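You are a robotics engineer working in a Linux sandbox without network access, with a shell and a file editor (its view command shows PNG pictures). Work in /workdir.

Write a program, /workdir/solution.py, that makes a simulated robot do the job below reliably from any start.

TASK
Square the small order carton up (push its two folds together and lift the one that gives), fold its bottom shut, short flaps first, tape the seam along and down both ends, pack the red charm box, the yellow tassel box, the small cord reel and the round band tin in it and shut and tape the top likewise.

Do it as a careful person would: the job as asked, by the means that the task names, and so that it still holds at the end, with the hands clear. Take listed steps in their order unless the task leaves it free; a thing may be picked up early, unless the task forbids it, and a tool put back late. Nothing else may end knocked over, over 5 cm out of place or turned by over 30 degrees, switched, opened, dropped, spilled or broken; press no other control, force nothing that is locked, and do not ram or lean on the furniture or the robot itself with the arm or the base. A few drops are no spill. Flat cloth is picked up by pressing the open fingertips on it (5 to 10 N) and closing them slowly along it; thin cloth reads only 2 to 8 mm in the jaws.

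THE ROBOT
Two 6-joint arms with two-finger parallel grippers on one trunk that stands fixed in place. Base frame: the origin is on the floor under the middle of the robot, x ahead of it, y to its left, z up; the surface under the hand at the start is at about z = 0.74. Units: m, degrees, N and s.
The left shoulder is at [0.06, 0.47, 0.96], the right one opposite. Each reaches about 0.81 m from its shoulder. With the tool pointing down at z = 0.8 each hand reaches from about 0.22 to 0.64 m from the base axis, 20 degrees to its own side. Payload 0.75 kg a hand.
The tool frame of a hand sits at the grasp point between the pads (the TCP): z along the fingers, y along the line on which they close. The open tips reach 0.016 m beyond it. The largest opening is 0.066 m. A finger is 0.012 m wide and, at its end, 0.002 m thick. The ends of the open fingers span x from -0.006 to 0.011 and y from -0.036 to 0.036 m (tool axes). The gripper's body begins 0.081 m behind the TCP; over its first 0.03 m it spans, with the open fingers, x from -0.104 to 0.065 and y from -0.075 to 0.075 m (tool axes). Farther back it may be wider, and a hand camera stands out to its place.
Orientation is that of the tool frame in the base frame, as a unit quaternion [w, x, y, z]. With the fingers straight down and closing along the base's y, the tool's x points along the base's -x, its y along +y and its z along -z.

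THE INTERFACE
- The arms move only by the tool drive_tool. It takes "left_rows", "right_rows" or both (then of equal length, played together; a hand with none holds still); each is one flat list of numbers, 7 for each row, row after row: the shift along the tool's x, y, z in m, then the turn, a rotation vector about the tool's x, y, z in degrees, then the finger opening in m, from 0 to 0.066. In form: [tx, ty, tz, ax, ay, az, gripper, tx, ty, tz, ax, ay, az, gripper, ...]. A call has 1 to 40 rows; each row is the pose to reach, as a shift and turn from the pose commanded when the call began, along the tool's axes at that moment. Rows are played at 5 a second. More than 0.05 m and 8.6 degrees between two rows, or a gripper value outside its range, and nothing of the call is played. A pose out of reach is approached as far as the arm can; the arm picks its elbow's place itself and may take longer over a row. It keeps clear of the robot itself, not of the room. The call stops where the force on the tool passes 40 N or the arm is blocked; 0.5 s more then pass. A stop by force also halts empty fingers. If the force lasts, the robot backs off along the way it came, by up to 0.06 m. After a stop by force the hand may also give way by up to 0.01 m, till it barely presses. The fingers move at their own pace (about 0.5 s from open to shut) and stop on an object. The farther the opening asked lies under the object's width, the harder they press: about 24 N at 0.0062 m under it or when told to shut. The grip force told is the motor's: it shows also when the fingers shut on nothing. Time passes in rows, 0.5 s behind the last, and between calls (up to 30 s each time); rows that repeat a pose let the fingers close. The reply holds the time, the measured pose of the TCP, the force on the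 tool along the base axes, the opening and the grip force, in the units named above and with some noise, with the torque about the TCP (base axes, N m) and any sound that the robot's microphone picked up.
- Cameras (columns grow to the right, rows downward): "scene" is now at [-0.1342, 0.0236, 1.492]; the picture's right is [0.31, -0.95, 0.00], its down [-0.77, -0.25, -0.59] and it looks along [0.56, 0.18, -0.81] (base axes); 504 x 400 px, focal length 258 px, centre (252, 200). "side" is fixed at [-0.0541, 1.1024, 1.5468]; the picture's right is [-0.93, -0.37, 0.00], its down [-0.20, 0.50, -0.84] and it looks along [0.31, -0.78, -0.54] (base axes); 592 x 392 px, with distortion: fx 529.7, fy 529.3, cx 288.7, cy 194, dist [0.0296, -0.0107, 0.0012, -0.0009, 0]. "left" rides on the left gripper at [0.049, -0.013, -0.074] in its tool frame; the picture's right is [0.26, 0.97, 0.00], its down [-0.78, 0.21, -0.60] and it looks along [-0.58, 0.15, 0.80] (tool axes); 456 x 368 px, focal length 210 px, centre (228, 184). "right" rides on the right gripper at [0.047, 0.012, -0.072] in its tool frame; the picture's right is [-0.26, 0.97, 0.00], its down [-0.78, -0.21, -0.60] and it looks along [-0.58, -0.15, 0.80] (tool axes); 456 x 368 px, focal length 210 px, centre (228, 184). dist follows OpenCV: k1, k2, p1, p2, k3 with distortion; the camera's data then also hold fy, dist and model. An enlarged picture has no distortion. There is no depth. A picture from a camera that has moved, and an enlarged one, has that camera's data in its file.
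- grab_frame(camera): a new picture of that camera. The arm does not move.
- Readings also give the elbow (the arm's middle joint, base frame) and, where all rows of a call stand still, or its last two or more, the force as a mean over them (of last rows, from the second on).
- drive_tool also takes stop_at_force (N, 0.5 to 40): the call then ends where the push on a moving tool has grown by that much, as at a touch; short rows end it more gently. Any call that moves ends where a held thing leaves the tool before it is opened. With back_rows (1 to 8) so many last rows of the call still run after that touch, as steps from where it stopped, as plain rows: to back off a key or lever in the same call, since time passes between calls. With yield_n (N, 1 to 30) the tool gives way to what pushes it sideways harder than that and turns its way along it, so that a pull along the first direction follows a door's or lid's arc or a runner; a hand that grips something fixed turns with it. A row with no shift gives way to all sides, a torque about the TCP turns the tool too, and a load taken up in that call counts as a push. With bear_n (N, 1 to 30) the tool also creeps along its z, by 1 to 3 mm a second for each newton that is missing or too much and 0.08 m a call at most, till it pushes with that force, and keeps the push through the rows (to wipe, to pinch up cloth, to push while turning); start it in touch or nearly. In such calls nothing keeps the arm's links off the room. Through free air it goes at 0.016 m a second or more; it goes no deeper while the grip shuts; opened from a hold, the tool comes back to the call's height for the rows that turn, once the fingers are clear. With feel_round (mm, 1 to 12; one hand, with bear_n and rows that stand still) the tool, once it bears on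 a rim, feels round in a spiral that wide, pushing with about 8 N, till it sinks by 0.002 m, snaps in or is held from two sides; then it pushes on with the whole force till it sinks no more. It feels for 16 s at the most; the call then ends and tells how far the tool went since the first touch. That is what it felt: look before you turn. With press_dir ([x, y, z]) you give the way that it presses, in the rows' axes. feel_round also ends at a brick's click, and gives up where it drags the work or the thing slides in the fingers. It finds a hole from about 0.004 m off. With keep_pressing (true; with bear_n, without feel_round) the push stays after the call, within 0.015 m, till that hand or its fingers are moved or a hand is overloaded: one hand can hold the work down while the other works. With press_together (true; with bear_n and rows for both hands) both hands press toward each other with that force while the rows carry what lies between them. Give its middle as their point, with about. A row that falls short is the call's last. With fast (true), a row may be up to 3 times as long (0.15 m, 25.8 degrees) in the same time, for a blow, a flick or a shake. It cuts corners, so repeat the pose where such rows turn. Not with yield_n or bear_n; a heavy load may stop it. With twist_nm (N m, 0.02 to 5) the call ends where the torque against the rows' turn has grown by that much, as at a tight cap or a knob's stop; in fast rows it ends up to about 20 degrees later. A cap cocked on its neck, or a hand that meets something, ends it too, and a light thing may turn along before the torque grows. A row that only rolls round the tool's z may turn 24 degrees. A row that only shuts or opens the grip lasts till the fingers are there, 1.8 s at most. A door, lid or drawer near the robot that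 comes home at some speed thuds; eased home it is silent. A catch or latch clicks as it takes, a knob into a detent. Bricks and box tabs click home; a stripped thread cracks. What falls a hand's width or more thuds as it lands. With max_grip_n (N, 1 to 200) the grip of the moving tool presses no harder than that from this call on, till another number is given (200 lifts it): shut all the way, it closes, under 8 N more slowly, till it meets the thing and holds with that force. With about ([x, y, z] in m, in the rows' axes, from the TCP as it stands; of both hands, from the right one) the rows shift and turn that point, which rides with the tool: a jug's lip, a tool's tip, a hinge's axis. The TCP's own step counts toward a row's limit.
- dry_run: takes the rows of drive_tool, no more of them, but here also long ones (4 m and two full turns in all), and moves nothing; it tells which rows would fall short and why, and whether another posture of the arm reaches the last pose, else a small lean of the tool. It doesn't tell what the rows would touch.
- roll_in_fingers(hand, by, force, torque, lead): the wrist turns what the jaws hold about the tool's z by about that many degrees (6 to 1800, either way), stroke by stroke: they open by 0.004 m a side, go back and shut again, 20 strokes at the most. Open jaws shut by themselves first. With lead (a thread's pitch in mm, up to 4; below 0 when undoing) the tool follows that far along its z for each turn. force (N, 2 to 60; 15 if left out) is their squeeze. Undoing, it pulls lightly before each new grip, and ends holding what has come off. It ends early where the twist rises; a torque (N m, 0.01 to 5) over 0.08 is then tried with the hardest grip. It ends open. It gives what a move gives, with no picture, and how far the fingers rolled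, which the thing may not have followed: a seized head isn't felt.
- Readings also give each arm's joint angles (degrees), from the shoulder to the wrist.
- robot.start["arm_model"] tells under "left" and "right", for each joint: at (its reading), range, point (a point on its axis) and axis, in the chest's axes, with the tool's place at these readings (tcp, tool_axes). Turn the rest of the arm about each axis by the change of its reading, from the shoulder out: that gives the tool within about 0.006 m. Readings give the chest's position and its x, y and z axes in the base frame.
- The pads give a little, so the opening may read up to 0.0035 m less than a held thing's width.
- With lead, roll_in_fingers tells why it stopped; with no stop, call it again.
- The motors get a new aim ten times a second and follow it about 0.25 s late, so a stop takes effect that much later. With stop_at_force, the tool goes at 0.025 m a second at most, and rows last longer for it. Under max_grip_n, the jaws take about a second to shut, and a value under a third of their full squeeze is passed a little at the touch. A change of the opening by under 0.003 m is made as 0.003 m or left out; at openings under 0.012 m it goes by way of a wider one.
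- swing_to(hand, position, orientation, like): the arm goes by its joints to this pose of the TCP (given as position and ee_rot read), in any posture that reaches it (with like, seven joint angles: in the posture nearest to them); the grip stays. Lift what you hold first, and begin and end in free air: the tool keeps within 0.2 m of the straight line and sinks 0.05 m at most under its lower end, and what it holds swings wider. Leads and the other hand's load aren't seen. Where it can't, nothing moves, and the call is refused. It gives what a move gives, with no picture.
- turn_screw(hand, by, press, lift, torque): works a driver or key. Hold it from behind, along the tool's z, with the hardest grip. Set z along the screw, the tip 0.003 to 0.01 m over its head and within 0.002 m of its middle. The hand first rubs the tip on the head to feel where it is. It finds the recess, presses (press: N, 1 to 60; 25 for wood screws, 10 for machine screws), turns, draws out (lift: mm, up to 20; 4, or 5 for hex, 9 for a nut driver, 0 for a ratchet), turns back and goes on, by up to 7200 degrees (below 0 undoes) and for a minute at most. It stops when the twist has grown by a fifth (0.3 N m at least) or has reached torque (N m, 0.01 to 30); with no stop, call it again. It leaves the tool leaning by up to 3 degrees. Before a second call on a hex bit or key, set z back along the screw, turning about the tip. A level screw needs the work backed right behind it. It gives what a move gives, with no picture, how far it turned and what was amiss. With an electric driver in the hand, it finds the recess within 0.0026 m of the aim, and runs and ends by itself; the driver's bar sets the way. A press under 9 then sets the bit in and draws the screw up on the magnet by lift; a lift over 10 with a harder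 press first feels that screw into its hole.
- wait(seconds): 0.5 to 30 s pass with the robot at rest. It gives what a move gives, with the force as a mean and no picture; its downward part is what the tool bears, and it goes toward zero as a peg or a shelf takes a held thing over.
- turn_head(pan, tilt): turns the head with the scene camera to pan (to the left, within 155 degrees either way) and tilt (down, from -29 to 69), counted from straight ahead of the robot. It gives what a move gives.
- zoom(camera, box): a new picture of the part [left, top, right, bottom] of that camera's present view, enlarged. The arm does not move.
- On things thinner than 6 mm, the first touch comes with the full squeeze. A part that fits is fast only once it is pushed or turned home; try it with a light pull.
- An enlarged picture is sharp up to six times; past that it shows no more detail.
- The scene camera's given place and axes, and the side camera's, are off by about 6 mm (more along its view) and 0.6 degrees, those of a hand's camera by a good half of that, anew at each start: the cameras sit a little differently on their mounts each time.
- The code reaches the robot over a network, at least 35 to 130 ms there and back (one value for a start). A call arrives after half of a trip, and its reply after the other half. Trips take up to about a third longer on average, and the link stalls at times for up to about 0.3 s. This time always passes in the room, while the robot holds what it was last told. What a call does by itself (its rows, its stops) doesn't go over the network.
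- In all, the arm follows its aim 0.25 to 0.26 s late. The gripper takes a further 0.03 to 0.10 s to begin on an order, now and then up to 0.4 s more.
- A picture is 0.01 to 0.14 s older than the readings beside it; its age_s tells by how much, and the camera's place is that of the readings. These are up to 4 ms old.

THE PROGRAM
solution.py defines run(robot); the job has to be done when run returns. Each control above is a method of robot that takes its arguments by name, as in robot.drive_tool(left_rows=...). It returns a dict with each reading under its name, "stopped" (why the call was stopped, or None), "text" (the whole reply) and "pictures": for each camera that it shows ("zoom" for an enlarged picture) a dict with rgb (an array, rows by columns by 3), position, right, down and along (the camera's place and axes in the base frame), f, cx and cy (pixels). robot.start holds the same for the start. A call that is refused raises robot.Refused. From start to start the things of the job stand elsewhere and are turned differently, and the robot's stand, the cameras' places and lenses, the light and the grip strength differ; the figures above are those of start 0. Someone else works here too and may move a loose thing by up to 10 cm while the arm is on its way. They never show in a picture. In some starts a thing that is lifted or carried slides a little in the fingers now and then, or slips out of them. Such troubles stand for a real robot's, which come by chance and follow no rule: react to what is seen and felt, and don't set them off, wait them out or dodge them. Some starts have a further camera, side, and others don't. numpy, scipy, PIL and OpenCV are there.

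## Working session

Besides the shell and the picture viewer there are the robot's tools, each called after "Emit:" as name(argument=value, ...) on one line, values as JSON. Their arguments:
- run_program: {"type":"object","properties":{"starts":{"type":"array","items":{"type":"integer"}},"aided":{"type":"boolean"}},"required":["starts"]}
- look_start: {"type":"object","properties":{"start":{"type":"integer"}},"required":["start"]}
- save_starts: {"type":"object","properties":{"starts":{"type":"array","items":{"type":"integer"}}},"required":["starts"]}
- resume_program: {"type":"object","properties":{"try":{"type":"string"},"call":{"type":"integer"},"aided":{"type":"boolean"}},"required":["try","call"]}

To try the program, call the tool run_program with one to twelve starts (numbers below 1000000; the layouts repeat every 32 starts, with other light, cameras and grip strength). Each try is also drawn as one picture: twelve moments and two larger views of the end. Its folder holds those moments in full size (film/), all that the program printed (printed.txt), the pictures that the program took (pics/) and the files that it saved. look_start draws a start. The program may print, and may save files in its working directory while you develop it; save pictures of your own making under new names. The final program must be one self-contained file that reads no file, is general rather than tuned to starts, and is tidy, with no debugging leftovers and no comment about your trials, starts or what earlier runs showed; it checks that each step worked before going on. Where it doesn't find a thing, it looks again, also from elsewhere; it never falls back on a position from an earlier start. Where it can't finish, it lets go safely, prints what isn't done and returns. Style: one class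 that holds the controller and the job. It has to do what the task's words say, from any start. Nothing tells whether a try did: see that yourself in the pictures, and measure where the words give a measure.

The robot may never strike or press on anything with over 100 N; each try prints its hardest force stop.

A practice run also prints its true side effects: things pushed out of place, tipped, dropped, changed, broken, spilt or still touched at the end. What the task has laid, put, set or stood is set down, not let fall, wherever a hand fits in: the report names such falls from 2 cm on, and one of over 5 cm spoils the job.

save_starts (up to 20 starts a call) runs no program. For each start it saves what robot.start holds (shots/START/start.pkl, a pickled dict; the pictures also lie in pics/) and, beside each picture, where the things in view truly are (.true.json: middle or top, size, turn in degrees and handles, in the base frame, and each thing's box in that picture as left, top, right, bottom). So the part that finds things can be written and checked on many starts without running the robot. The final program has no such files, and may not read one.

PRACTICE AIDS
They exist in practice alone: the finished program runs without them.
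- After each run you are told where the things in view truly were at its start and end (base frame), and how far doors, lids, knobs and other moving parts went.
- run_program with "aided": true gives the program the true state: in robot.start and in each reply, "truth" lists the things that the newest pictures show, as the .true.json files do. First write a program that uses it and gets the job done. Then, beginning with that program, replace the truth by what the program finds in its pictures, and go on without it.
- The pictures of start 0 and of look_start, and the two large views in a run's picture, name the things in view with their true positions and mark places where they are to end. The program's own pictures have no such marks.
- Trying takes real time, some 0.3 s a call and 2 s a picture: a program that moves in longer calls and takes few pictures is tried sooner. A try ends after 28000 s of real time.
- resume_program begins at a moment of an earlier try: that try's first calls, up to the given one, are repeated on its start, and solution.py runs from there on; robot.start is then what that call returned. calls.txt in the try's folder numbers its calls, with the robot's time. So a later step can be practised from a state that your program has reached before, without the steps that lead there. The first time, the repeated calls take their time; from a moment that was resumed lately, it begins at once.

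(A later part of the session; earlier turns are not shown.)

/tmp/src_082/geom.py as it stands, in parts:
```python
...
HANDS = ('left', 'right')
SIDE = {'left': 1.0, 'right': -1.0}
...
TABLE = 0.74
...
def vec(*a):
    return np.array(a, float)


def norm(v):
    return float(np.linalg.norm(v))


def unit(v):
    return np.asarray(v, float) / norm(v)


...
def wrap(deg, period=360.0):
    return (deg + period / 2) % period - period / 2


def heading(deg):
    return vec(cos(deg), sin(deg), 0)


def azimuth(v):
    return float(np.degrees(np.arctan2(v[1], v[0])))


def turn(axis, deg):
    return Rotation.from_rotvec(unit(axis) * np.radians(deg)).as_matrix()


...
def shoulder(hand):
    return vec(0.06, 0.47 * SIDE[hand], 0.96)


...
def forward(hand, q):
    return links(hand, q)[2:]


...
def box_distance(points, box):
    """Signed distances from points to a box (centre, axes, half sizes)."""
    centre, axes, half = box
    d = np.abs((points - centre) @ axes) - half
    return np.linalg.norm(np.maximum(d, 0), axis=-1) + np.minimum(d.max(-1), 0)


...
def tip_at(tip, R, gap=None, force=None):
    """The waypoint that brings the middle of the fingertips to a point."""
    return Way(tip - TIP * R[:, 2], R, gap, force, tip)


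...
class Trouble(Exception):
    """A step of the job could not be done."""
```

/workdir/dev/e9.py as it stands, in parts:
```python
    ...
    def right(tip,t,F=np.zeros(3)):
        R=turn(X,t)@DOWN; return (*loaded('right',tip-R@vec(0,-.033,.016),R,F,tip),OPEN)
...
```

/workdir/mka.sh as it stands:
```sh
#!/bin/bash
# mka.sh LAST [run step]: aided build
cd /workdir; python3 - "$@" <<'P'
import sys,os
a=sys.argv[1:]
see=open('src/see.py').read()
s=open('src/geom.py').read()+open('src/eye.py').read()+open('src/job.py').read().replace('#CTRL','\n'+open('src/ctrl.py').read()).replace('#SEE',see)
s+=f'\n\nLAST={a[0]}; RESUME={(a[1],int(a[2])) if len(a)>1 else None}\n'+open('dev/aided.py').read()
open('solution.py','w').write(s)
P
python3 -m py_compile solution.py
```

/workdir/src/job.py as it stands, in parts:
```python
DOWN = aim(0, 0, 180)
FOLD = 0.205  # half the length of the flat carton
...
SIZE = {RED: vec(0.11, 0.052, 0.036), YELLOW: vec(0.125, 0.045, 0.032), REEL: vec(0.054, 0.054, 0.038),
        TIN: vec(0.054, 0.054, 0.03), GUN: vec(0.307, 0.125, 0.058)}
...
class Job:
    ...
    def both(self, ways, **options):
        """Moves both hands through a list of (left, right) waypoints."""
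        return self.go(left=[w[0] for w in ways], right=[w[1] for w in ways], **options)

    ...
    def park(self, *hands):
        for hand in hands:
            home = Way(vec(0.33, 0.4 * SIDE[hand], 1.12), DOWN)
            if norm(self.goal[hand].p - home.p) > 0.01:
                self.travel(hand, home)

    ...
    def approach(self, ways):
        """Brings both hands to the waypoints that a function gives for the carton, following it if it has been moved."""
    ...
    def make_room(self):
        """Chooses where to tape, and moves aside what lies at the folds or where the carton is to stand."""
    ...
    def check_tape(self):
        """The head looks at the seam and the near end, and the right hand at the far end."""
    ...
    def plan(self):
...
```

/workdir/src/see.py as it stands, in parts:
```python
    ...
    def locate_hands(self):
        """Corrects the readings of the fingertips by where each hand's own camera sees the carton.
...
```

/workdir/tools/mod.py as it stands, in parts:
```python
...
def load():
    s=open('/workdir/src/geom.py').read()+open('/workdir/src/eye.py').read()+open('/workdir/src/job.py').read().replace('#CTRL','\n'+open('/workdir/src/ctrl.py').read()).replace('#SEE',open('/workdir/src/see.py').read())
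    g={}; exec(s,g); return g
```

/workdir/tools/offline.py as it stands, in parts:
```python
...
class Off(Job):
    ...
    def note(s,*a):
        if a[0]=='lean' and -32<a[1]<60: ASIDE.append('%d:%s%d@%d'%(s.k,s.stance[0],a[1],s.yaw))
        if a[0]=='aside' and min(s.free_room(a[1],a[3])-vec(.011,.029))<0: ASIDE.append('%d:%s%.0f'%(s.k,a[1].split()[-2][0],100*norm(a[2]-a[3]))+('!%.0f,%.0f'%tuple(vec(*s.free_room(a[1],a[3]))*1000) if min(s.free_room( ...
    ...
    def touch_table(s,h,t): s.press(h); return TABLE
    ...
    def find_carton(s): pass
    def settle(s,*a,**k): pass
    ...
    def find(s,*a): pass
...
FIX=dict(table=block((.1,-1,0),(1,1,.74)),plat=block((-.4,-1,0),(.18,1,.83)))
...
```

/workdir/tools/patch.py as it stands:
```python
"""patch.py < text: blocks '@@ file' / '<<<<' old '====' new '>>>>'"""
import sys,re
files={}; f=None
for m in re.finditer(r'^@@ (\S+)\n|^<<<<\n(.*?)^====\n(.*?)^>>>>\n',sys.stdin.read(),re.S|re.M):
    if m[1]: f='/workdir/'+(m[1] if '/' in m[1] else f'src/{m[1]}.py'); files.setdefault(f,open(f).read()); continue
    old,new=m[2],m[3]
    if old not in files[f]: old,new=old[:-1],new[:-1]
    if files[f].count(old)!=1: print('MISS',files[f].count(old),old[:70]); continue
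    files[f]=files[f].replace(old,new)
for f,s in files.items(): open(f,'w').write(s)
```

```bash
cd /workdir && cat src/geom.py | sed -n 1,176p | grep -n "def \|^[A-Z]" && cat dev/aided.py && python3 - <<'E'
import json,glob
for s in (27,):
    for f in sorted(glob.glob(f'shots/{s}/**/*scene*.true.json',recursive=True)):
        d=json.load(open(f))
        print(json.dumps(d)[:3000])
E
```

```text
11:HANDS = ('left', 'right')
12:SIDE = {'left': 1.0, 'right': -1.0}
13:OTHER = {'left': 'right', 'right': 'left'}
14:X, Y, Z = np.eye(3)
15:TABLE = 0.74
16:OPEN = 0.066
17:TIP = 0.016
20:def vec(*a):
24:def norm(v):
28:def unit(v):
32:def sin(deg):
36:def cos(deg):
40:def wrap(deg, period=360.0):
44:def heading(deg):
48:def azimuth(v):
52:def turn(axis, deg):
56:def rotvec(R):
60:def between(a, b, share):
65:def frame(z, y):
72:def aim(az, tilt, roll=0.0):
78:UPPER, FORE, WRIST, CRANK = 0.3058, 0.3, 0.2, 11.3
79:LOWEST = vec(-170, -95, 28, -170, 12, -172)
80:HIGHEST = vec(170, 68, 165, 170, 120, 172)
81:STIFFNESS = vec(78, 500, 450, 30, 80, 25)  # N m per radian
82:DRAG = vec(0.06, 0.65, 0.44, 0.25, 0.26, 0.18)  # degrees by which friction holds each joint back
83:MOST_STRAIN = 0.05  # how far a command may lie beyond the hand before the arm counts as blocked
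86:def shoulder(hand):
90:def links(hand, q):
101:def forward(hand, q):
105:def posture(hand, p, R):
116:def slack(q):
121:def torques(hand, q, force, at):
131:def hand_shape(gap):
141:def arm_shape(hand, qs, balls):
149:def box_distance(points, box):
156:def block(low, high):
161:Way = namedtuple('Way', 'p R gap force at', defaults=(None, None, None))
163:Held = namedtuple('Held', 'name way place')
166:def tip_at(tip, R, gap=None, force=None):
171:def moved(way, shift):
import time, pickle, json, os, traceback
LAY = pickle.load(open('/workdir/dev/layouts.pkl', 'rb')); BACK = pickle.load(open('/workdir/dev/back.pkl', 'rb'))
def _f(v, k=1000): return ','.join('%.0f' % (x * k) for x in np.ravel(v))

def small(v):
    if isinstance(v, tuple): return small(v[0]), v[1]
    return {k: x for k, x in v.items() if k in ('position', 'right', 'down', 'along', 'f', 'cx', 'cy', 'clear')}

MAXTR = 2; CAM = False
class Dev(Job):
    def __init__(self, robot):
        self.calls = 0; self.T = {}; self.seen = {}; self.out = open('log.txt', 'w', buffering=1); self.sounds = []
        super().__init__(robot); self.take(robot.start)
    def say(self, *a): print(*a, file=self.out)
    def take(self, r):
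        self.seen = {t['name'].replace('small order carton ', ''): t for t in r.get('truth') or []}; self.T.update(self.seen)
    def call(self, name, **kw):
        r = super().call(name, **kw); self.calls += 1
        if r.get('pictures'): self.take(r)
        for l in r['text'].split('\n'):
            if 'heard' in l: self.sounds.append(l.split('heard:')[-1].strip()[:30])
            elif name == 'drive_tool' and not r.get('stopped') and not l.startswith(('t:', 'left_', 'right_', 'chest', 'head', 'left joints', 'right joints', 'stops so far')): self.say('   TEXT', self.calls, l[:130])
        if r.get('stopped'):
            self.say('   STOP', self.calls, str(r['stopped'])[8:100].replace('the force on the tool passed its limit', 'limit').split('(the r')[0].split(';')[0], *[h[0] + _f(self.pose(h)[0] - self.goal[h].p) + ' F' + _f(self.force(h), 1) for h in HANDS if h in str(r['stopped'])[:40]])
            for h in HANDS:
                if h in str(r['stopped'])[:40] and 'blocked' in str(r['stopped']): self.say('     q', _f(r[h + '_joint angles'], 1), 'goal', _f(posture(h, *self.goal[h][:2]), 1), 'grip', r[h + '_gripper_force'])
            if 'limit' in str(r['stopped']):
                self.hard = getattr(self, 'hard', 0) + 1
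        return r
    def peek(self, P=None, half=.3):
        p = self.scene; d = (self.centre if P is None else vec(*P)) - p['position']; z = d @ p['along']
        u, v = p['cx'] + p['f'] * (d @ p['right']) / z, p['cy'] + p['f'] * (d @ p['down']) / z
        h = min(half * p['f'] / z, 252); k = 400 / 504; u = np.clip(u, h, 504 - h); v = np.clip(v, h * k, 400 - h * k)
        return self.call('zoom', camera='scene', box=[int(round(x)) for x in (u - h, v - h * k, u + h, v + h * k)])['pictures']['zoom']
    def true_carton(self):
        T = self.T
        if self.stance == 'lying' and self.skew < 8:
            a, b = vec(*T['left wall']['centre']), vec(*T['back wall']['centre'])
            return vec(*((.17 * a + .24 * b) / .41)[:2], TABLE), azimuth(a - b)
        if 'small order carton' not in self.seen: self.say('   no front wall'); return self.centre, self.yaw
        f = T['small order carton']; yaw = self.yaw + wrap(f['yaw'] - self.yaw, 180)
        if self.stance == 'lying': return vec(*f['centre'][:2], TABLE), yaw
        return vec(*f['centre'][:2], RIM[self.stance]) + heading(yaw - 90) * .085 * (1 if self.stance == 'bottom' else -1), yaw
    def state(self):
        s = ''
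        if 'left wall' in self.seen: s += 'wall%.0f' % self.seen['left wall']['now']
        if self.stance in RIM:
            for n, t in self.seen.items():
                if n.endswith(self.stance + ' flap'):
                    d = vec(*t['pivot']) - self.centre; a, b = d @ heading(self.yaw), d @ heading(self.yaw - 90)
                    s += ' ' + ({'left': 'L', 'right': 'R'}.get(n.split()[0]) or ('F' if b > 0 else 'N')) + '%.0f' % t['now']
        if 'left wall' in self.seen and 'right wall' in self.seen and self.skew > 8:
            dz = self.seen['left wall']['centre'][2] - self.seen['right wall']['centre'][2]
            if abs(dz) > .004: s += ' pitch%.0f' % (dz * 1000)
        f = self.seen.get('small order carton')
        if f and self.skew > 8:
            c, yaw = self.true_carton(); d = c - self.centre
            s += ' d(%s) yaw%.0f z%.0f t%s' % (_f([d @ heading(self.yaw), d @ heading(self.yaw - 90)]), yaw, f['centre'][2] * 1000, f.get('tilt'))
        return s
    def note(self, tag, *a):
        if tag == 'trouble': self.say('!TROUBLE', a[0][:90]); self.tr = getattr(self, 'tr', 0) + 1
        if tag == 'trouble' and self.tr > MAXTR: self.note('end'); raise RuntimeError('dev stop')
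        if tag == 'trouble': return
        if tag == "lean": return self.say("   lean", *a)
        if tag == 'fit': self.last = a; return
        if tag in ('tips', 'roller', 'taped'): return self.say('  ', tag, *[x if isinstance(x, str) else str(np.round(x, 2 if np.ndim(x) == 0 else 0).tolist()).replace(' ', '').replace('.0,', ',').replace('.0]', ']') for x in a])
        self.peek(self.things[a[0]][0] if a and isinstance(a[0], str) and a[0] in self.things else None)
        s = f'[{self.calls}|{self.now["t"]:.0f}] {tag} ' + ' '.join(x.split()[-2] if isinstance(x, str) else str(np.round(x, 3).tolist()).replace(' ', '') for x in a) + ':'
        for h in HANDS:
            if norm(self.goal[h].p - vec(0.33, 0.4 * SIDE[h], 1.12)) > .01: s += f' {h[0].upper()} e({_f(self.pose(h)[0] - self.goal[h].p)}) F({_f(self.force(h), 1)}) g{self.width(h) * 1000:.0f}'
        if a and isinstance(a[0], str) and a[0] in self.seen:
            t = self.seen[a[0]]; h = 'left' if 'box' in a[0] else 'right'; s += f' item-tcp({_f((vec(*t["centre"]) - self.pose(h)[0]) @ self.pose(h)[1])}) t{t.get("tilt")}'
        elif a and isinstance(a[0], str) and a[0] == GUN: s += ' gunyaw%.0f/%s tool%.0f' % (self.things[GUN][1], self.T.get('red tape gun', {}).get('yaw'), wrap(azimuth(self.goal['right'].R[:, 1]) + 90, 180))
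        elif tag == 'roll':
            p, R = self.pose('right'); G = R @ GUN_TOOL.T; r = p - G @ self.gun_tcp - self.centre; A = np.array([heading(self.yaw), heading(self.yaw - 90), Z])
            s = f'[{self.calls}] roll {_f(a[0])} read({_f(A @ r)}) F({_f(A @ self.force("right"), 1)}) g{self.width("right") * 1000:.1f} ' + self.true_roller()
            if getattr(self, 'cam', CAM) and a[0][0] > .1: self.call('grab_frame', camera='right')
        else: s += ' | ' + self.state()
        if tag in ('clamped', '.') and self.stance != 'top' and self.gap['right'] < .01:
            u = unit(self.tip('left') - self.tip('right')); y = self.pose('left')[1][:, 1]; A = np.array([u, y, np.cross(y, u)])
            for h in HANDS:
                if h + ' wall' in self.seen: s += ' %s<%s>' % (h[0], _f(A @ (self.tip(h) - self.seen[h + ' wall']['centre'])))
        self.say(s, *dict.fromkeys(self.sounds)); self.sounds = []
    def route(self, hand, start, end, *a):
        chain = super().route(hand, start, end, *a)
        if chain and len(chain) > 2 and self.held[hand]: self.say('   route', *[_f(q, 1) for q in chain])
        return chain
    fine = False
    def both(self, ways, **kw):
        if not self.fine or len(ways) < 2: return super().both(ways, **kw)
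        for w in ways: super().both([w], **kw); self.note('.')
    def sight_carton(self, *a, **k):
        old = self.centre, self.yaw; ok = super().sight_carton(*a, **k); new = self.centre, self.yaw
        s = ''
        if self.seen:
            try:
                c, yaw = self.true_carton(); d = new[0] - c
                if self.stance == 'lying' and self.skew > 8: d -= heading(yaw) * -.0865 * cos(self.seen['left wall']['now'])
                s = 'E(%s,%.0f)' % (_f([d @ heading(yaw), d @ heading(yaw - 90)]), wrap(new[1] - yaw))
                self.centre, self.yaw = old; s += ' ' + self.state(); self.centre, self.yaw = new
            except KeyError: pass
        self.say(f'[{self.calls}]   carton', ('' if ok else 'BAD') + '%.0f%%' % (100 * self.last[0]), s, '|', np.round(self.last[1]).astype(int).tolist()); return ok
    def fit_thing(self, name, view, guesses):
        ok = super().fit_thing(name, view, guesses); t = self.seen.get('red ' + name if name == GUN else name)
        self.say(f'[{self.calls}]   thing', name.split()[-2][:3], ('' if ok else 'BAD') + '%.0f%%' % (100 * self.last[1]), 'E(%s,%.0f)' % (_f((self.things[name][0] - t['centre'])[:2]), wrap(self.things[name][1] - t['yaw'], 180) * (SIZE[name][0] > .06)) if t and ok else ''); return ok
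    def calibrate_head(self):
        super().calibrate_head()
        try: c, yaw = self.true_carton(); self.say('   head', _f(self.centre - c), '%.1f' % wrap(self.yaw - yaw))
        except KeyError: pass
    def survey(self):
        super().survey(); self.say('   edge %.2f wall %.2f' % (self.edge, self.wall))
    def find_roller(self):
        self.keep = None; r = super().find_roller(); p, R = self.pose('right'); G = R @ GUN_TOOL.T; A = np.array([heading(self.yaw), heading(self.yaw - 90), Z])
        self.say('   seen(%s)' % _f(A @ (p - G @ GUN_TCP + (0 if r is None else r) - self.centre)), self.true_roller())
        pickle.dump(dict(view=self.keep, now={k: v for k, v in self.now.items() if k != 'pictures'}, T=dict(self.T), seen=self.seen, **{k: getattr(self, k) for k in ('centre', 'yaw', 'stance', 'flaps', 'gap', 'mount')}), open(f'roller{self.calls}.pkl', 'wb'))
        return r
    def look(self, *a):
        v = super().look(*a); self.keep = {k: v[k] for k in ('rgb', 'position', 'right', 'down', 'along', 'f', 'cx', 'cy', 'clear')}; return v
    def roller_truth(self):
        t = self.seen.get('red tape gun'); p, R = self.pose('right'); G = R @ GUN_TOOL.T
        if t: self.say('   gun centre off', _f((vec(*t['centre']) - (p - G @ (GUN_TCP + ROLLER))) @ G))
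    def true_roller(self):
        t = self.seen.get('red tape gun')
        if not t or 'handles' not in t: return ''
        p, R = self.pose('right'); G = R @ GUN_TOOL.T; c = vec(*t['centre']); hd = vec(*t['handles'][0]) - c
        def off(x):
            Q = Rotation.from_rotvec(x, degrees=True).as_matrix() @ G
            return [*(Q @ (-.0925, -.0175, 0) - hd) * 1000, np.degrees(np.arccos(Q[2, 2])) - t['tilt'], wrap(azimuth(Q[:, 0]) - t['yaw']) * norm(Q[:2, 0]), *(x * .02)]
        x = least_squares(off, np.zeros(3)).x; Q = Rotation.from_rotvec(x, degrees=True).as_matrix() @ G
        f = self.T['small order carton']; yaw = self.yaw + wrap(f['yaw'] - self.yaw, 180); cc = vec(*f['centre'][:2], RIM[self.stance]) + heading(yaw - 90) * .085 * (1 if self.stance == 'bottom' else -1)
        A = np.array([heading(yaw), heading(yaw - 90), Z]); B = A @ Q
        return 'TRUE(%s) lean%.0f w(%s) rot(%s)' % (_f(A @ (c + Q @ ROLLER - cc)), np.degrees(np.arctan2(-B[0, 0], -B[2, 0])), _f(np.degrees(B[::2, 2]), 1), _f(x @ G, 1))
    def inside(self):
        self.peek(half=.2); s = ''
        for n in (YELLOW, RED, TIN, REEL):
            if n not in self.things and n in self.seen:
                t = self.seen[n]; d = vec(*t['centre']) - self.centre
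                s += ' %s(%s) y%.0f t%s' % (n.split()[-2], _f([d @ heading(self.yaw), d @ heading(self.yaw - 90), d[2]]), wrap(t['yaw'] - self.yaw, 180), t.get('tilt'))
        self.say('   inside', s, self.state())
    def run(self):
        first, last = 0, LAST
        if self.robot.start['t'] > 0:
            first = RESUME[1]; self.__dict__.update(pickle.load(open(f'/workdir/runs/{RESUME[0]}/st{first}.pkl', 'rb'))); self.goal = {h: Way(*w) for h, w in self.goal.items()}; g = self.gun_rest; self.gun_rest = g and Held(g[0], Way(*g[1]), g[2]); self.hard = self.tr = 0; self.sounds = []
        for i, (what, step) in list(enumerate(self.plan()))[first:last]:
            d = {k: v for k, v in self.__dict__.items() if k not in ('robot', 'now', 'out', 'keep')}; d['goal'] = {h: tuple(w) for h, w in self.goal.items()}; g = self.gun_rest; d['gun_rest'] = g and (g[0], tuple(g[1]), g[2])
            d.update({k: small(d[k]) for k in ('scene', 'backdrop') if k in d}); pickle.dump(d, open(f'st{i}.pkl', 'wb')); self.say(f'## {i} {what} @{self.calls}'); self.tr = 0
            try: self.attempt(what, step)
            except Exception as e:
                self.say('FAILED', repr(e), [f'{f.name}:{f.lineno}' for f in traceback.extract_tb(e.__traceback__)][1:]); return
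            if what.startswith('pack'): self.inside()

def run(robot):
    Dev(robot).run()
{"time_s": 0.0, "things": [{"name": "red charm box", "centre": [0.32, 0.327, 0.758], "size": [0.11, 0.052, 0.036], "yaw": -97.0, "tilt": 0, "foot_top_z": [0.74, 0.776], "box": [158, 187, 189, 204]}, {"name": "small order carton inside", "top": [0.505, 0.02, 0.828], "size": [0.228, 0.158], "yaw": 173.0}, {"name": "yellow tassel box", "centre": [0.478, 0.34, 0.756], "size": [0.125, 0.045, 0.032], "yaw": -10.0, "tilt": 0, "foot_top_z": [0.74, 0.772], "box": [167, 154, 188, 180]}, {"name": "small cord reel", "centre": [0.283, -0.311, 0.759], "size": [0.054, 0.054, 0.038], "yaw": -137.0, "tilt": 0, "foot_top_z": [0.74, 0.778], "box": [321, 196, 337, 212]}, {"name": "round band tin", "centre": [0.402, -0.325, 0.755], "size": [0.054, 0.054, 0.03], "yaw": -90.0, "tilt": 0, "foot_top_z": [0.74, 0.77], "box": [320, 174, 334, 188]}, {"name": "small order carton back bottom flap", "centre": [0.342, 0.09, 0.752], "handles": [[0.308, 0.13, 0.752]], "moves": "turns", "axis": [-0.99, 0.12, 0.0], "pivot": [0.337, 0.047, 0.752], "now": 0.0, "shut_open": [90.0, 0.0], "box": [215, 170, 245, 218]}, {"name": "small order carton right bottom flap", "centre": [0.307, 0.091, 0.745], "handles": [[0.338, 0.122, 0.744]], "moves": "turns", "axis": [0.99, -0.12, -0.03], "pivot": [0.302, 0.048, 0.745], "now": -0.0, "shut_open": [90.0, 0.0]}, {"name": "small order carton back top flap", "centre": [0.319, -0.096, 0.752], "handles": [[0.315, -0.13, 0.752]], "moves": "turns", "axis": [0.99, -0.12, 0.0], "pivot": [0.325, -0.053, 0.752], "now": 0.0, "shut_open": [90.0, 0.0], "box": [263, 174, 287, 219]}, {"name": "small order carton back wall", "centre": [0.331, -0.003, 0.752], "moves": "turns", "axis": [0.12, 0.99,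 0.0], "pivot": [0.212, 0.012, 0.75], "now": 178.0, "shut_open": [90.0, 0.0], "box": [236, 171, 268, 219]}, {"name": "small order carton front bottom flap", "centre": [0.511, 0.069, 0.742], "handles": [[0.554, 0.099, 0.742]], "moves": "turns", "axis": [0.99, -0.12, 0.0], "pivot": [0.506, 0.026, 0.742], "now": 0.0, "shut_open": [90.0, 0.0]}, {"name": "small order carton left bottom flap", "centre": [0.545, 0.061, 0.749], "handles": [[0.523, 0.099, 0.75]], "moves": "turns", "axis": [-0.99, 0.12, 0.03], "pivot": [0.54, 0.018, 0.749], "now": 0.0, "shut_open": [90.0, 0.0], "box": [228, 144, 251, 171]}, {"name": "small order carton left wall", "centre": [0.534, -0.028, 0.749], "moves": "turns", "axis": [0.12, 0.99, 0.0], "pivot": [0.45, -0.018, 0.75], "now": 2.0, "shut_open": [90.0, 0.0], "box": [246, 145, 268, 173]}, {"name": "small order carton front top flap", "centre": [0.488, -0.117, 0.742], "handles": [[0.483, -0.151, 0.742]], "moves": "turns", "axis": [-0.99, 0.12, 0.0], "pivot": [0.493, -0.074, 0.742], "now": 0.0, "shut_open": [90.0, 0.0]}, {"name": "small order carton left top flap", "centre": [0.523, -0.117, 0.749], "handles": [[0.519, -0.152, 0.749]], "moves": "turns", "axis": [0.99, -0.12, -0.03], "pivot": [0.528, -0.075, 0.749], "now": 0.0, "shut_open": [90.0, 0.0]
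```

```bash
cd /workdir && ls shots/27 shots/27/* | head -20; python3 - <<'E'
import json,glob,pickle
f=sorted(glob.glob('shots/27/**/*scene*.true.json',recursive=True))[0]
for t in json.load(open(f))['things']:
    if 'carton' not in t['name'] or t['name']=='small order carton': print(t)
L=pickle.load(open('dev/layouts.pkl','rb')); B=pickle.load(open('dev/back.pkl','rb'))
print(type(L), list(L.items())[27] if isinstance(L,dict) else L[27]); print(B[27] if not isinstance(B,dict) else B.get(27))
E
sed -n 1,60p tools/offline.py; grep -n "" runs/096_start123/printed.txt | head; ls runs/096_start123/pics | head -20
```

```text
shots/27/start.pkl

shots/27:
pics
start.pkl

shots/27/pics:
000_left.json
000_left.png
000_left.true.json
000_right.json
000_right.png
000_right.true.json
000_scene.json
000_scene.png
000_scene.true.json
000_side.json
000_side.png
000_side.true.json
{'name': 'red charm box', 'centre': [0.32, 0.327, 0.758], 'size': [0.11, 0.052, 0.036], 'yaw': -97.0, 'tilt': 0, 'foot_top_z': [0.74, 0.776], 'box': [158, 187, 189, 204]}
{'name': 'yellow tassel box', 'centre': [0.478, 0.34, 0.756], 'size': [0.125, 0.045, 0.032], 'yaw': -10.0, 'tilt': 0, 'foot_top_z': [0.74, 0.772], 'box': [167, 154, 188, 180]}
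{'name': 'small cord reel', 'centre': [0.283, -0.311, 0.759], 'size': [0.054, 0.054, 0.038], 'yaw': -137.0, 'tilt': 0, 'foot_top_z': [0.74, 0.778], 'box': [321, 196, 337, 212]}
{'name': 'round band tin', 'centre': [0.402, -0.325, 0.755], 'size': [0.054, 0.054, 0.03], 'yaw': -90.0, 'tilt': 0, 'foot_top_z': [0.74, 0.77], 'box': [320, 174, 334, 188]}
{'name': 'white yarn cone', 'centre': [0.657, 0.45, 0.807], 'size': [0.09, 0.09, 0.135], 'yaw': 90.0, 'tilt': 0, 'foot_top_z': [0.74, 0.875], 'box': [148, 117, 170, 146]}
{'name': 'gold yarn cone', 'centre': [0.747, 0.32, 0.807], 'size': [0.09, 0.09, 0.135], 'yaw': 90.0, 'tilt': 0, 'foot_top_z': [0.74, 0.875], 'box': [187, 106, 198, 134]}
<class 'dict'> (27, ({'red charm box': {'name': 'red charm box', 'centre': [0.32, 0.327, 0.758], 'size': [0.11, 0.052, 0.036], 'yaw': -97.0, 'tilt': 0, 'foot_top_z': [0.74, 0.776], 'box': [158, 187, 189, 204]}, 'inside': {'name': 'small order carton inside', 'top': [0.505, 0.02, 0.828], 'size': [0.228, 0.158], 'yaw': 173.0}, 'yellow tassel box': {'name': 'yellow tassel box', 'centre': [0.478, 0.34, 0.756], 'size': [0.125, 0.045, 0.032], 'yaw': -10.0, 'tilt': 0, 'foot_top_z': [0.74, 0.772], 'box': [167, 154, 188, 180]}, 'small cord reel': {'name': 'small cord reel', 'centre': [0.283, -0.311, 0.759], 'size': [0.054, 0.054, 0.038], 'yaw': -137.0, 'tilt': 0, 'foot_top_z': [0.74, 0.778], 'box': [321, 196, 337, 212]}, 'round band tin': {'name': 'round band tin', 'centre': [0.402, -0.325, 0.755], 'size': [0.054, 0.054, 0.03], 'yaw': -90.0, 'tilt': 0, 'foot_top_z': [0.74, 0.77], 'box': [320, 174, 334, 188]}, 'back bottom flap': {'name': 'small order carton back bottom flap', 'centre': [0.342, 0.09, 0.752], 'handles': [[0.308, 0.13, 0.752]], 'moves': 'turns', 'axis': [-0.99, 0.12, 0.0], 'pivot': [0.337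, 0.047, 0.752], 'now': 0.0, 'shut_open': [90.0, 0.0], 'box': [215, 170, 245, 218]}, 'right bottom flap': {'name': 'small order carton right bottom flap', 'centre': [0.307, 0.091, 0.745], 'handles': [[0.338, 0.122, 0.744]], 'moves': 'turns', 'axis': [0.99, -0.12, -0.03], 'pivot': [0.302, 0.048, 0.745], 'now': -0.0, 'shut_open': [90.0, 0.0]}, 'back top flap': {'name': 'small order carton back top flap', 'centre': [0.319, -0.096, 0.752], 'handles': [[0.315, -0.13, 0.752]], 'moves': 'turns', 'axis': [0.99, -0.12, 0.0], 'pivot': [0.325, -0.053, 0.752], 'now': 0.0, 'shut_open': [90.0, 0.0], 'box': [263, 174, 287, 219]}, 'back wall': {'name': 'small order carton back wall', 'centre': [0.331, -0.003, 0.752], 'moves': 'turns', 'axis': [0.12, 0.99, 0.0], 'pivot': [0.212, 0.012, 0.75], 'now': 178.0, 'shut_open': [90.0, 0.0], 'box': [236, 171, 268, 219]}, 'front bottom flap': {'name': 'small order carton front bottom flap', 'centre': [0.511, 0.069, 0.742], 'handles': [[0.554, 0.099, 0.742]], 'moves': 'turns', 'axis': [0.99, -0.12, 0.0], 'pivot': [0.506, 0.026, 0.742], 'now': 0.0, 'shut_open': [90.0, 0.0]}, 'left bottom flap': {'name': 'small order carton left bottom flap', 'centre': [0.545, 0.061, 0.749], 'handles': [[0.523, 0.099, 0.75]], 'moves': 'turns', 'axis': [-0.99, 0.12, 0.03], 'pivot': [0.54, 0.018, 0.749], 'now': 0.0, 'shut_open': [90.0, 0.0], 'box': [228, 144, 251, 171]}, 'left wall': {'name': 'small order carton left wall', 'centre': [0.534, -0.028, 0.749], 'moves': 'turns', 'axis': [0.12, 0.99, 0.0], 'pivot': [0.45, -0.018, 0.75], 'now': 2.0, 'shut_open': [90.0, 0.0], 'box': [246, 145, 268, 173]}, 'front top flap': {'name': 'small order carton front top flap', 'centre': [0.488, -0.117, 0.742], 'handles': [[0.483, -0.151, 0.742]], 'moves': 'turns', 'axis': [-0.99, 0.12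, 0.0], 'pivot': [0.493, -0.074, 0.742], 'now': 0.0, 'shut_open': [90.0, 0.0]}, 'left top flap': {'name': 'small order carton left top flap', 'centre': [0.523, -0.117, 0.749], 'handles': [[0.519, -0.152, 0.749]], 'moves': 'turns', 'axis': [0.99, -0.12, -0.03], 'pivot': [0.528, -0.075, 0.749], 'now': 0.0, 'shut_open': [90.0, 0.0], 'box': [267, 148, 287, 175]}, 'white yarn cone': {'name': 'white yarn cone', 'centre': [0.657, 0.45, 0.807], 'size': [0.09, 0.09, 0.135], 'yaw': 90.0, 'tilt': 0, 'foot_top_z': [0.74, 0.875], 'box': [148, 117, 170, 146]}, 'gold yarn cone': {'name': 'gold yarn cone', 'centre': [0.747, 0.32, 0.807], 'size': [0.09, 0.09, 0.135], 'yaw': 90.0, 'tilt': 0, 'foot_top_z': [0.74, 0.875], 'box': [187, 106, 198, 134]}}, {'stopped': None, 'text': 't: 0.0\nleft_position: [0.3645, 0.2031, 0.9974]\nleft_ee_rot: [-0.006, 0.001, 1.0, 0.005]\nleft_force: [0.3, -0.1, 0.0]\nleft_moment: [0.01, 0.0, -0.02]\nleft_finger_gap: 0.066\nleft_gripper_force: 0.1\nleft_joint angles: [41.2, 10.3, 0.0, 88.8, 0.1, 81.9, 41.0]\nleft_elbow: [0.1441, 0.396, 1.245]\nright_position: [0.2739, -0.0902, 1.0551]\nright_ee_rot: [-0.003, -0.002, 1.0, -0.006]\nright_force: [0.0, -0.9, 0.4]\nright_moment: [0.0, 0.01, 0.05]\nright_finger_gap: 0.066\nright_gripper_force: 0.0\nright_joint angles: [60.6, 16.0, 0.0, 69.7, 0.1, 95.2, 60.3]\nright_elbow: [0.129, -0.348, 1.232]\nchest position: [-0.0001, 0.0001, 0.96]\nchest axes: [[1.0, 0.0, 0.0], [0.0, 1.0, 0.0], [0.0, 0.0, 1.0]]\nhead pan, tilt: [0.2, 58.7]', 't': 0.0, 'left_position': [0.3645, 0.2031, 0.9974], 'left_ee_rot': [-0.006, 0.001, 1.0, 0.005], 'left_force': [0.3, -0.1, 0.0], 'left_moment': [0.01, 0.0, -0.02], 'left_finger_gap': 0.066, 'left_gripper_force': 0.1, 'left_joint angles': [41.2, 10.3, 0.0, 88.8, 0.1, 81.9, 41.0], 'left_elbow':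 [0.1441, 0.396, 1.245], 'right_position': [0.2739, -0.0902, 1.0551], 'right_ee_rot': [-0.003, -0.002, 1.0, -0.006], 'right_force': [0.0, -0.9, 0.4], 'right_moment': [0.0, 0.01, 0.05], 'right_finger_gap': 0.066, 'right_gripper_force': 0.0, 'right_joint angles': [60.6, 16.0, 0.0, 69.7, 0.1, 95.2, 60.3], 'right_elbow': [0.129, -0.348, 1.232], 'chest position': [-0.0001, 0.0001, 0.96], 'chest axes': [[1.0, 0.0, 0.0], [0.0, 1.0, 0.0], [0.0, 0.0, 1.0]], 'head pan, tilt': [0.2, 58.7]}))
0.685
"""kinematic check of the job on the saved layouts: offline.py [layouts]"""
import sys,pickle,inspect,re
src=open('src/geom.py').read()+open('src/eye.py').read()+open('src/job.py').read().replace('#CTRL','\n'+open('src/ctrl.py').read()).replace('#SEE','')
exec(src); exec(open('tools/chk.py').read())
LAY=pickle.load(open('dev/layouts.pkl','rb'))
STEPS=('square','stand_up','slide','turn_over','fold_short_flaps','fold_near_flap','fold_far_flap','hold_flaps_shut','flare_near_flap','lay_tape','put_back','put_down','flatten','align','pack','pick','park','survey','make_room','move_aside')
ERR={}; BACK=pickle.load(open('dev/back.pkl','rb'))
ASIDE=[]
class R0:
    def __init__(s,st): s.start=dict(st)
class Off(Job):
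    def __init__(s,k):
        s.T,st=LAY[k]; super().__init__(R0(st)); s.log={}; s.w={}; s.k=k
    def call(s,name,**kw): return s.now
    def note(s,*a):
        if a[0]=='lean' and -32<a[1]<60: ASIDE.append('%d:%s%d@%d'%(s.k,s.stance[0],a[1],s.yaw))
        if a[0]=='aside' and min(s.free_room(a[1],a[3])-vec(.011,.029))<0: ASIDE.append('%d:%s%.0f'%(s.k,a[1].split()[-2][0],100*norm(a[2]-a[3]))+('!%.0f,%.0f'%tuple(vec(*s.free_room(a[1],a[3]))*1000) if min(s.free_room(a[1],a[3])-vec(.011,.029))<0 else ''))
    def play(s,tracks,**kw):
        for h in tracks:
            g=s.goal[h]; x,y,z,w=Rotation.from_matrix(g.R).as_quat(); s.now[h+'_position']=g.p; s.now[h+'_ee_rot']=[w,x,y,z]; s.gap[h]=tracks[h][-1][2]; s.sent[h]=g[:2]
        return True
    def width(s,h):
        return GIRTH[s.held[h].name] if s.held[h] else .02
    def lies_inside(s,n): return True
    def command(s,h,before,q,strain):
        f=sys._getframe(); names=[]
        while f: names.append(f.f_code.co_name); f=f.f_back
        step=[n for n in names if n in STEPS][0]; tr='travel' in names
        s.log.setdefault((s.stance[0]+':'+step+('/t' if tr else ''),h),[]).append((q,s.gap[h],[list(x) for x in LOAD[s.held[h].name]] if s.held[h] else [],dict(s.things),s.joints(OTHER[h])))
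        return forward(h,q)
    def survey(s):
        a,b=vec(*s.T['left wall']['centre']),vec(*s.T['back wall']['centre']); s.centre=vec(*((.17*a+.24*b)/.41)[:2],TABLE); s.yaw=azimuth(a-b)
        for n in (RED,YELLOW,REEL,TIN): s.things[n]=vec(*s.T[n]['centre']),s.T[n]['yaw']
        g=s.T.get('red tape gun',{'centre':[s.centre[0]+.03,min(s.centre[1]-.39,-.33),.769] if s.k not in(4,18) else [.56,-.44,.769],'yaw':(s.k*7)%19-8}); s.things[GUN]=vec(*g['centre']),g['yaw']; s.leaflet=easel(BACK[s.k],s.centre[1]-.22,s.centre[1]+.25); s.park(*HANDS)
    def travel(s,h,way):
        try: super().travel(h,way)
        except Trouble as e:
            f=[x.function for x in inspect.stack() if x.function in STEPS][0]; ERR.setdefault((s.stance,f,str(e)),[]).append((s.k,posture(h,way.p,way.R).round().astype(int).tolist()))
            s.goal[h]=way; s.play({h:[(0,0,way.gap or 0)]})
    def touch_table(s,h,t): s.press(h); return TABLE
    def check_tape(s): pass
    def press(s,h,*a,**k):
        if not k: g=s.goal[h]; s.go(**{h:Way(g.p-.02*Z,g.R)})
    def find_carton(s): pass
    def settle(s,*a,**k): pass
    def sight_carton(s,*a,**k): return not a
    def taped(s): return True
    def attempt(s,f,*a): f()
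    def retreat(s): pass
    def run(s):
        for _,f in s.plan(): f()
    def find(s,*a): pass
    def find_roller(s): pass
    def sight(s,*a): return True
FIX=dict(table=block((.1,-1,0),(1,1,.74)),plat=block((-.4,-1,0),(.18,1,.83)))
out={}
for k in [int(a) for a in sys.argv[1:]] or [k for k in range(32) if k!=27]:
    j=Off(k)
    try: j.run()
    except Trouble as e: print(k,'TROUBLE',e,[f.name for f in __import__('traceback').extract_tb(sys.exc_info()[2])][2:],j.stance)
1:Trying again to make room, because the round band tin is not in the hand.
2:Trying again to square the carton, because the left hand cannot reach its place.
3:Trying again to square the carton, because the left hand cannot reach its place.
4:Trying again to square the carton, because the left hand cannot reach its place.
5:Trying again to square the carton, because the left hand cannot reach its place.
6:Trying again to square the carton, because the left hand cannot reach its place.
7:Trying again to square the carton, because the left hand cannot reach its place.
8:Trying again to square the carton, because the left hand cannot reach its place.
9:Stopped because the left hand cannot reach its place. Not done: square the carton; stand the carton up; fold the short bottom flaps; fold the near bottom flap; fold the far bottom flap; tape the bottom; turn the carton over; open the top wide; pack the yellow tassel box; pack the red charm box; pack the round band tin; pack the small cord reel; fold the short top flaps; fold the near top flap; fold the far top flap; tape the top.
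000_left.json
000_left.png
000_right.json
000_right.png
000_scene.json
000_scene.png
000_side.json
000_side.png
005_scene.json
005_scene.png
006_zoom.json
006_zoom.png
008_scene.json
008_scene.png
009_zoom.json
009_zoom.png
011_scene.json
011_scene.png
012_zoom.json
012_zoom.png
```

```bash
cd /workdir && python3 tools/patch.py <<'P'
@@ job
<<<<
    def flatten(self):
====
    def turn_flat(self):
        """Turns the flat carton between two fingertips, stroke by stroke, till its folds lie to the left and right."""
        def beside(turned, out, heights):
            arm = turn(Z, self.yaw + turned) @ (spot + out * unit(spot))
            tips = [vec(*(self.centre + SIDE[hand] * arm)[:2], height) for hand, height in zip(HANDS, heights)]
            return [tip_at(tip, turn(heading(azimuth(tip - shoulder(hand)) - 90), 20) @ DOWN, 0.0) for hand, tip in zip(HANDS, tips)]

        def abreast(spot):
            return min((turn(Z, self.yaw + turned) @ unit(spot))[1] for turned in (0, by))

        for _ in range(10):
            by = np.clip(wrap(92 - self.yaw), -25, 25)
            if abs(by) < 10:
                return self.park(*HANDS)
            spot = max((side * vec(along, across * np.sign(by), 0) for along, across in ((-0.07, 0.135), (FOLD, 0.1)) for side in (1, -1)), key=abreast)
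            self.approach(partial(beside, 0, 0.025, [TABLE + 0.07] * 2))
            self.both([beside(0, 0.025, [TABLE + 0.02] * 2)], step=0.012)
            self.settle(*HANDS)
            ground = vec(*(self.touch_table(hand, partial(self.tip, hand)) for hand in HANDS))
            self.both([beside(0, 0.025, ground + 0.004)] + [beside(turned, 0.003, ground + 0.004) for turned in np.linspace(0, by, 6)], step=0.008, hold=2)
            self.note('turned', by)
            self.both([beside(by, 0.025, ground + up) for up in (0.006, 0.07)], step=0.012)
            self.yaw += by
            self.find_carton()
        raise Trouble('the flat carton does not turn')

    def flatten(self):
>>>>
<<<<
        others = [(m, turn(Z, yaw), SIZE[other] / 2) for other, (m, yaw) in self.things.items() if other != name]
====
        needed += [(self.centre, turn(Z, self.yaw + turned), vec(FOLD, 0.135, 1)) for turned in np.linspace(0, wrap(92 - self.yaw), 12) if self.crosswise()]
        others = [(m, turn(Z, yaw), SIZE[other] / 2) for other, (m, yaw) in self.things.items() if other != name]
>>>>
<<<<
    def free_room(self, name, middle):
====
    def crosswise(self):
        """Whether the flat carton lies so that the hands cannot get at both folds."""
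        return abs(wrap(self.yaw - 90)) > 26

    def free_room(self, name, middle):
>>>>
<<<<
        """Chooses where to tape, and moves aside what lies at the folds or where the carton is to stand."""
====
        """Chooses where to tape, moves aside what lies at the folds or where the carton is to stand, and turns the carton to the hands."""
>>>>
<<<<
            self.park(hand)
            self.find(name)

    def pack(self, name):
====
            self.park(hand)
            self.find(name)
        if self.crosswise():
            self.turn_flat()
            self.make_room()

    def pack(self, name):
>>>>
P
sed -i "s/STEPS=('square',/STEPS=('turn_flat','square',/" tools/offline.py; sed -n 60,90p tools/offline.py; python3 tools/offline.py 27 2>&1 | head -40
```

```text
    except Trouble as e: print(k,'TROUBLE',e,[f.name for f in __import__('traceback').extract_tb(sys.exc_info()[2])][2:],j.stance)
    for (tag,h),rows in j.log.items():
        o=out.setdefault((tag,h),{})
        def put(key,v):
            if key not in o or v<o[key][0]: o[key]=(v,k)
        for q,gap,load,things,qo in rows[::2]+rows[-1:]:
            d=np.minimum(q-LOWEST,HIGHEST-q); put('q%d'%(d.argmin()+1),d.min()) if d.min()>=3 or not put('q%d'%(d.argmin()+1),d.min()) else 0; o.setdefault('_',{}).setdefault('q%d'%(d.argmin()+1),{})[round(d.min(),6),k]=q
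            p,R=forward(h,q)
            if not hasattr(j,'P'): j.P={g:np.vstack([v[::2] for n,v in parts(g,.05).items() if n!='fing']) for g in HANDS}
            C=p+j.P[h]@R.T; c,r=arm_shape(h,q,np.array(load+[[0,0,-.2,.035]]))
            oc,orr=arm_shape(OTHER[h],qo,hand_shape(.03)); mc,mr=arm_shape(h,q,np.vstack([hand_shape(gap)]+load))
            if 'lay_tape' in tag: put('arms',1000*(np.linalg.norm(mc[0][:,None]-oc[0],axis=-1)-orr-mr[:,None]).min())
            for n,b in list(FIX.items())+[('leaf',j.leaflet)]+[(n.split()[-2][:4],(m,turn(Z,y),SIZE[n]/2)) for n,(m,y) in things.items()]:
                put(n,1000*min(box_distance(C,b).min(),(box_distance(c[0],b)-r)[(len(load) if n=='table' else 0):].min()))
print(*ASIDE)
for k,v in ERR.items(): print(k,len(v),v[:2])
for (tag,h),o in out.items():
    Q=o.pop('_'); bad=' '.join('%s=%.0f(%d)'%(n,v,k) +(str(Q[n][round(v,6),k].round().astype(int).tolist()).replace(' ','') if n[0]=='q' else '') for n,(v,k) in o.items() if v<(1 if n[0]=='q' else 12))
    if bad: print(tag,h[0],bad)
Traceback (most recent call last):
  File "/workdir/tools/offline.py", line 59, in <module>
    try: j.run()
         ~~~~~^^
  File "/workdir/tools/offline.py", line 51, in run
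    for _,f in s.plan(): f()
                         ~^^
  File "<string>", line 872, in stand_up
  File "<string>", line 838, in carry
AttributeError: 'Off' object has no attribute 'locate_hands'
```

```bash
cd /workdir && sed -i 's/np.clip(wrap(92 - self.yaw), -25, 25)/np.clip(90 - self.yaw, -25, 25)/; s/np.linspace(0, wrap(92 - self.yaw), 12)/np.linspace(0, 90 - self.yaw, 12)/; s/return abs(wrap(self.yaw - 90)) > 26/return abs(self.yaw - 90) > 26/' src/job.py && python3 - <<'E'
s=open('tools/offline.py').read()
s=s.replace("    def check_tape(s): pass\n","    def check_tape(s): pass\n    def locate_hands(s): pass\n").replace("for _,f in s.plan(): f()","for _,f in s.plan()[:int(__import__('os').environ.get('N',99))]: f()")
open('tools/offline.py','w').write(s)
E
N=3 python3 tools/offline.py 27 2>&1 | head -20; ./mka.sh 4
```

```text
l:pick r tape=-11(27)
l:make_room/t r tape=7(27)
l:turn_flat l q5=-8(27)[-46,20,136,0,4,-46]
l:turn_flat r q5=-11(27)[58,18,141,0,1,58] plat=-14(27)
```

```bash
cd /workdir && python3 tools/patch.py <<'P'
@@ job
<<<<
            tips = [vec(*(self.centre + SIDE[hand] * arm)[:2], height) for hand, height in zip(HANDS, heights)]
            return [tip_at(tip, turn(heading(azimuth(tip - shoulder(hand)) - 90), 20) @ DOWN, 0.0) for hand, tip in zip(HANDS, tips)]
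====
            return [reaching(hand, vec(*(self.centre + SIDE[hand] * arm)[:2], height)) for hand, height in zip(HANDS, heights)]

        def reaching(hand, tip):
            outward = (tip - shoulder(hand)) * (1, 1, 0)
            return tip_at(tip, turn(heading(azimuth(outward) - 90), np.interp(norm(outward), [0.42, 0.68], [0, 25])) @ DOWN, 0.0)
>>>>
P
N=2 python3 tools/offline.py 27 2>&1 | head -20; ./mka.sh 4
```

```text
l:pick r tape=-11(27)
l:make_room/t r tape=7(27)
l:turn_flat r plat=-2(27)
```

```bash
cd /workdir && cat > /tmp/t.py <<'E'
import sys,os
os.environ['N']='2'; sys.argv=['x','27']
exec(open('tools/offline.py').read())
for h in HANDS:
    last=None
    for q,*_ in j.log[('l:turn_flat',h)]:
        p,R=forward(h,q); C=p+j.P[h]@R.T; d=box_distance(C,FIX['plat'])
        if d.min()<.025 and (last is None or norm(p-last)>.02): print(h,p.round(3),q.round(),round(d.min()*1000),j.P[h][d.argmin()].round(3)); last=p
E
python3 /tmp/t.py; cat tools/chk.py | head -30
```

```text
l:pick r tape=-11(27)
l:make_room/t r tape=7(27)
l:turn_flat r plat=-2(27)
right [ 0. -0.  1.] [ 58.  18. 125.   0.  37.  58.] 24 [ 0.  0. -0.]
right [ 0. -0.  1.] [ 58.  23. 125.   0.  31.  58.] -6 [ 0.  0. -0.]
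right [ 0. -0.  1.] [ 57.  25. 120.   0.  35.  57.] 7 [ 0.  0. -0.]
right [ 0. -0.  1.] [ 54.  25. 121.   0.  34.  54.] 22 [ 0.  0. -0.]
"""offline clearance checker: exec after geom.py"""
import itertools
np.set_printoptions(precision=0,suppress=True,linewidth=220)
def _box(lo,hi,d=.008):
    g=np.array(list(itertools.product(*[np.linspace(a,b,max(2,int((b-a)/d)+1)) for a,b in zip(lo,hi)])))
    return g[(np.isclose(g,lo)|np.isclose(g,hi)).any(1)]
def parts(h,gap):
    y=-SIDE[h]*.013
    fin=[(x,s*(gap/2+yy),z) for s in (-1,1) for z in np.arange(-.08,-.012,.008) for x in (-.006-(.016-z)*.2,0,.006+(.016-z)*.1) for yy in (0,.002+(.016-z)*.3)]
    return dict(rail=_box((-.018,-.075,-.125),(.018,.075,-.081)),d405=_box((-.104,-.022,-.13),(-.06,.022,-.085)),stalk=_box((-.06,-.015,-.135),(-.018,.015,-.105)),
                cam=_box((.038,y-.01,-.09),(.062,y+.01,-.068)),body=_box((-.028,-.035,-.21),(.028,.035,-.125)),fing=np.array(fin))
def plates(cc,yaw,short=(0,0),long=(0,0)):
    u,n=heading(yaw),heading(yaw-90); P={}
    for s,a,b in ((1,short[0],long[0]),(-1,short[1],long[1])):
        P['endw%+d'%s]=(cc+s*u*.12-Z*.05,np.column_stack([u,n,Z]),vec(.002,.085,.05))
        P['sidew%+d'%s]=(cc+s*n*.085-Z*.05,np.column_stack([u,n,Z]),vec(.12,.002,.05))
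        e=-s*u*sin(a)+Z*cos(a); P['short%+d'%s]=(cc+s*u*.12+e*.043,np.column_stack([e,n,np.cross(e,n)]),vec(.043,.082,.002))
        e=-s*n*sin(b)+Z*cos(b); P['long%+d'%s]=(cc+s*n*.0865+Z*.0035+e*.043,np.column_stack([e,u,np.cross(e,u)]),vec(.043,.12,.002))
    P['table']=block((.1,-1,0),(1,1,.74)); P['plat']=block((-.4,-1,0),(.18,1,.83))
    return P
def cloud(h,w): return {k:w.p+v@w.R.T for k,v in parts(h,w.gap or 0).items()}
def report(tag,h,w,P,other=None):
    q=posture(h,w.p,w.R); C=cloud(h,w); o=[]
    for k,v in C.items():
        d={m:box_distance(v,b).min() for m,b in P.items()}
        if other is not None: d['hand']=np.linalg.norm(v[::3,None]-np.vstack(list(cloud(OTHER[h],other).values()))[None,::3],axis=-1).min()
        m=min(d,key=d.get)
        if d[m]<(.006 if k=='fing' else .025): o.append(f'{k}-{m} {d[m]*1000:.0f}')
    print(tag,h[0],q,'slack %.0f'%slack(q),'xmax %.2f'%max(v[:,0].max() for v in C.values()),', '.join(o))
```

```bash
cd /workdir && python3 tools/patch.py <<'P'
@@ job
<<<<
            return min((turn(Z, self.yaw + turned) @ unit(spot))[1] for turned in (0, by))
====
            """How well a spot for the left fingertip keeps to the left of the middle, and so both hands off the robot's platform."""
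            return min(y - 20 * abs(x) for x, y, _ in (turn(Z, self.yaw + turned) @ spot for turned in (0, by)))
>>>>
P
python3 /tmp/t.py; ./mka.sh 4
```

```text
l:pick r tape=-11(27)
l:make_room/t r tape=7(27)
l:turn_flat l plat=10(27)
left [0. 0. 1.] [-64.  38.  93.  -0.  43. -64.] 23 [ 0. -0. -0.]
left [0. 0. 1.] [-66.  37.  96.   0.  43. -66.] 4 [ 0. -0. -0.]
left [0. 0. 1.] [-66.  34.  96.   0.  46. -66.] 20 [ 0. -0. -0.]
```

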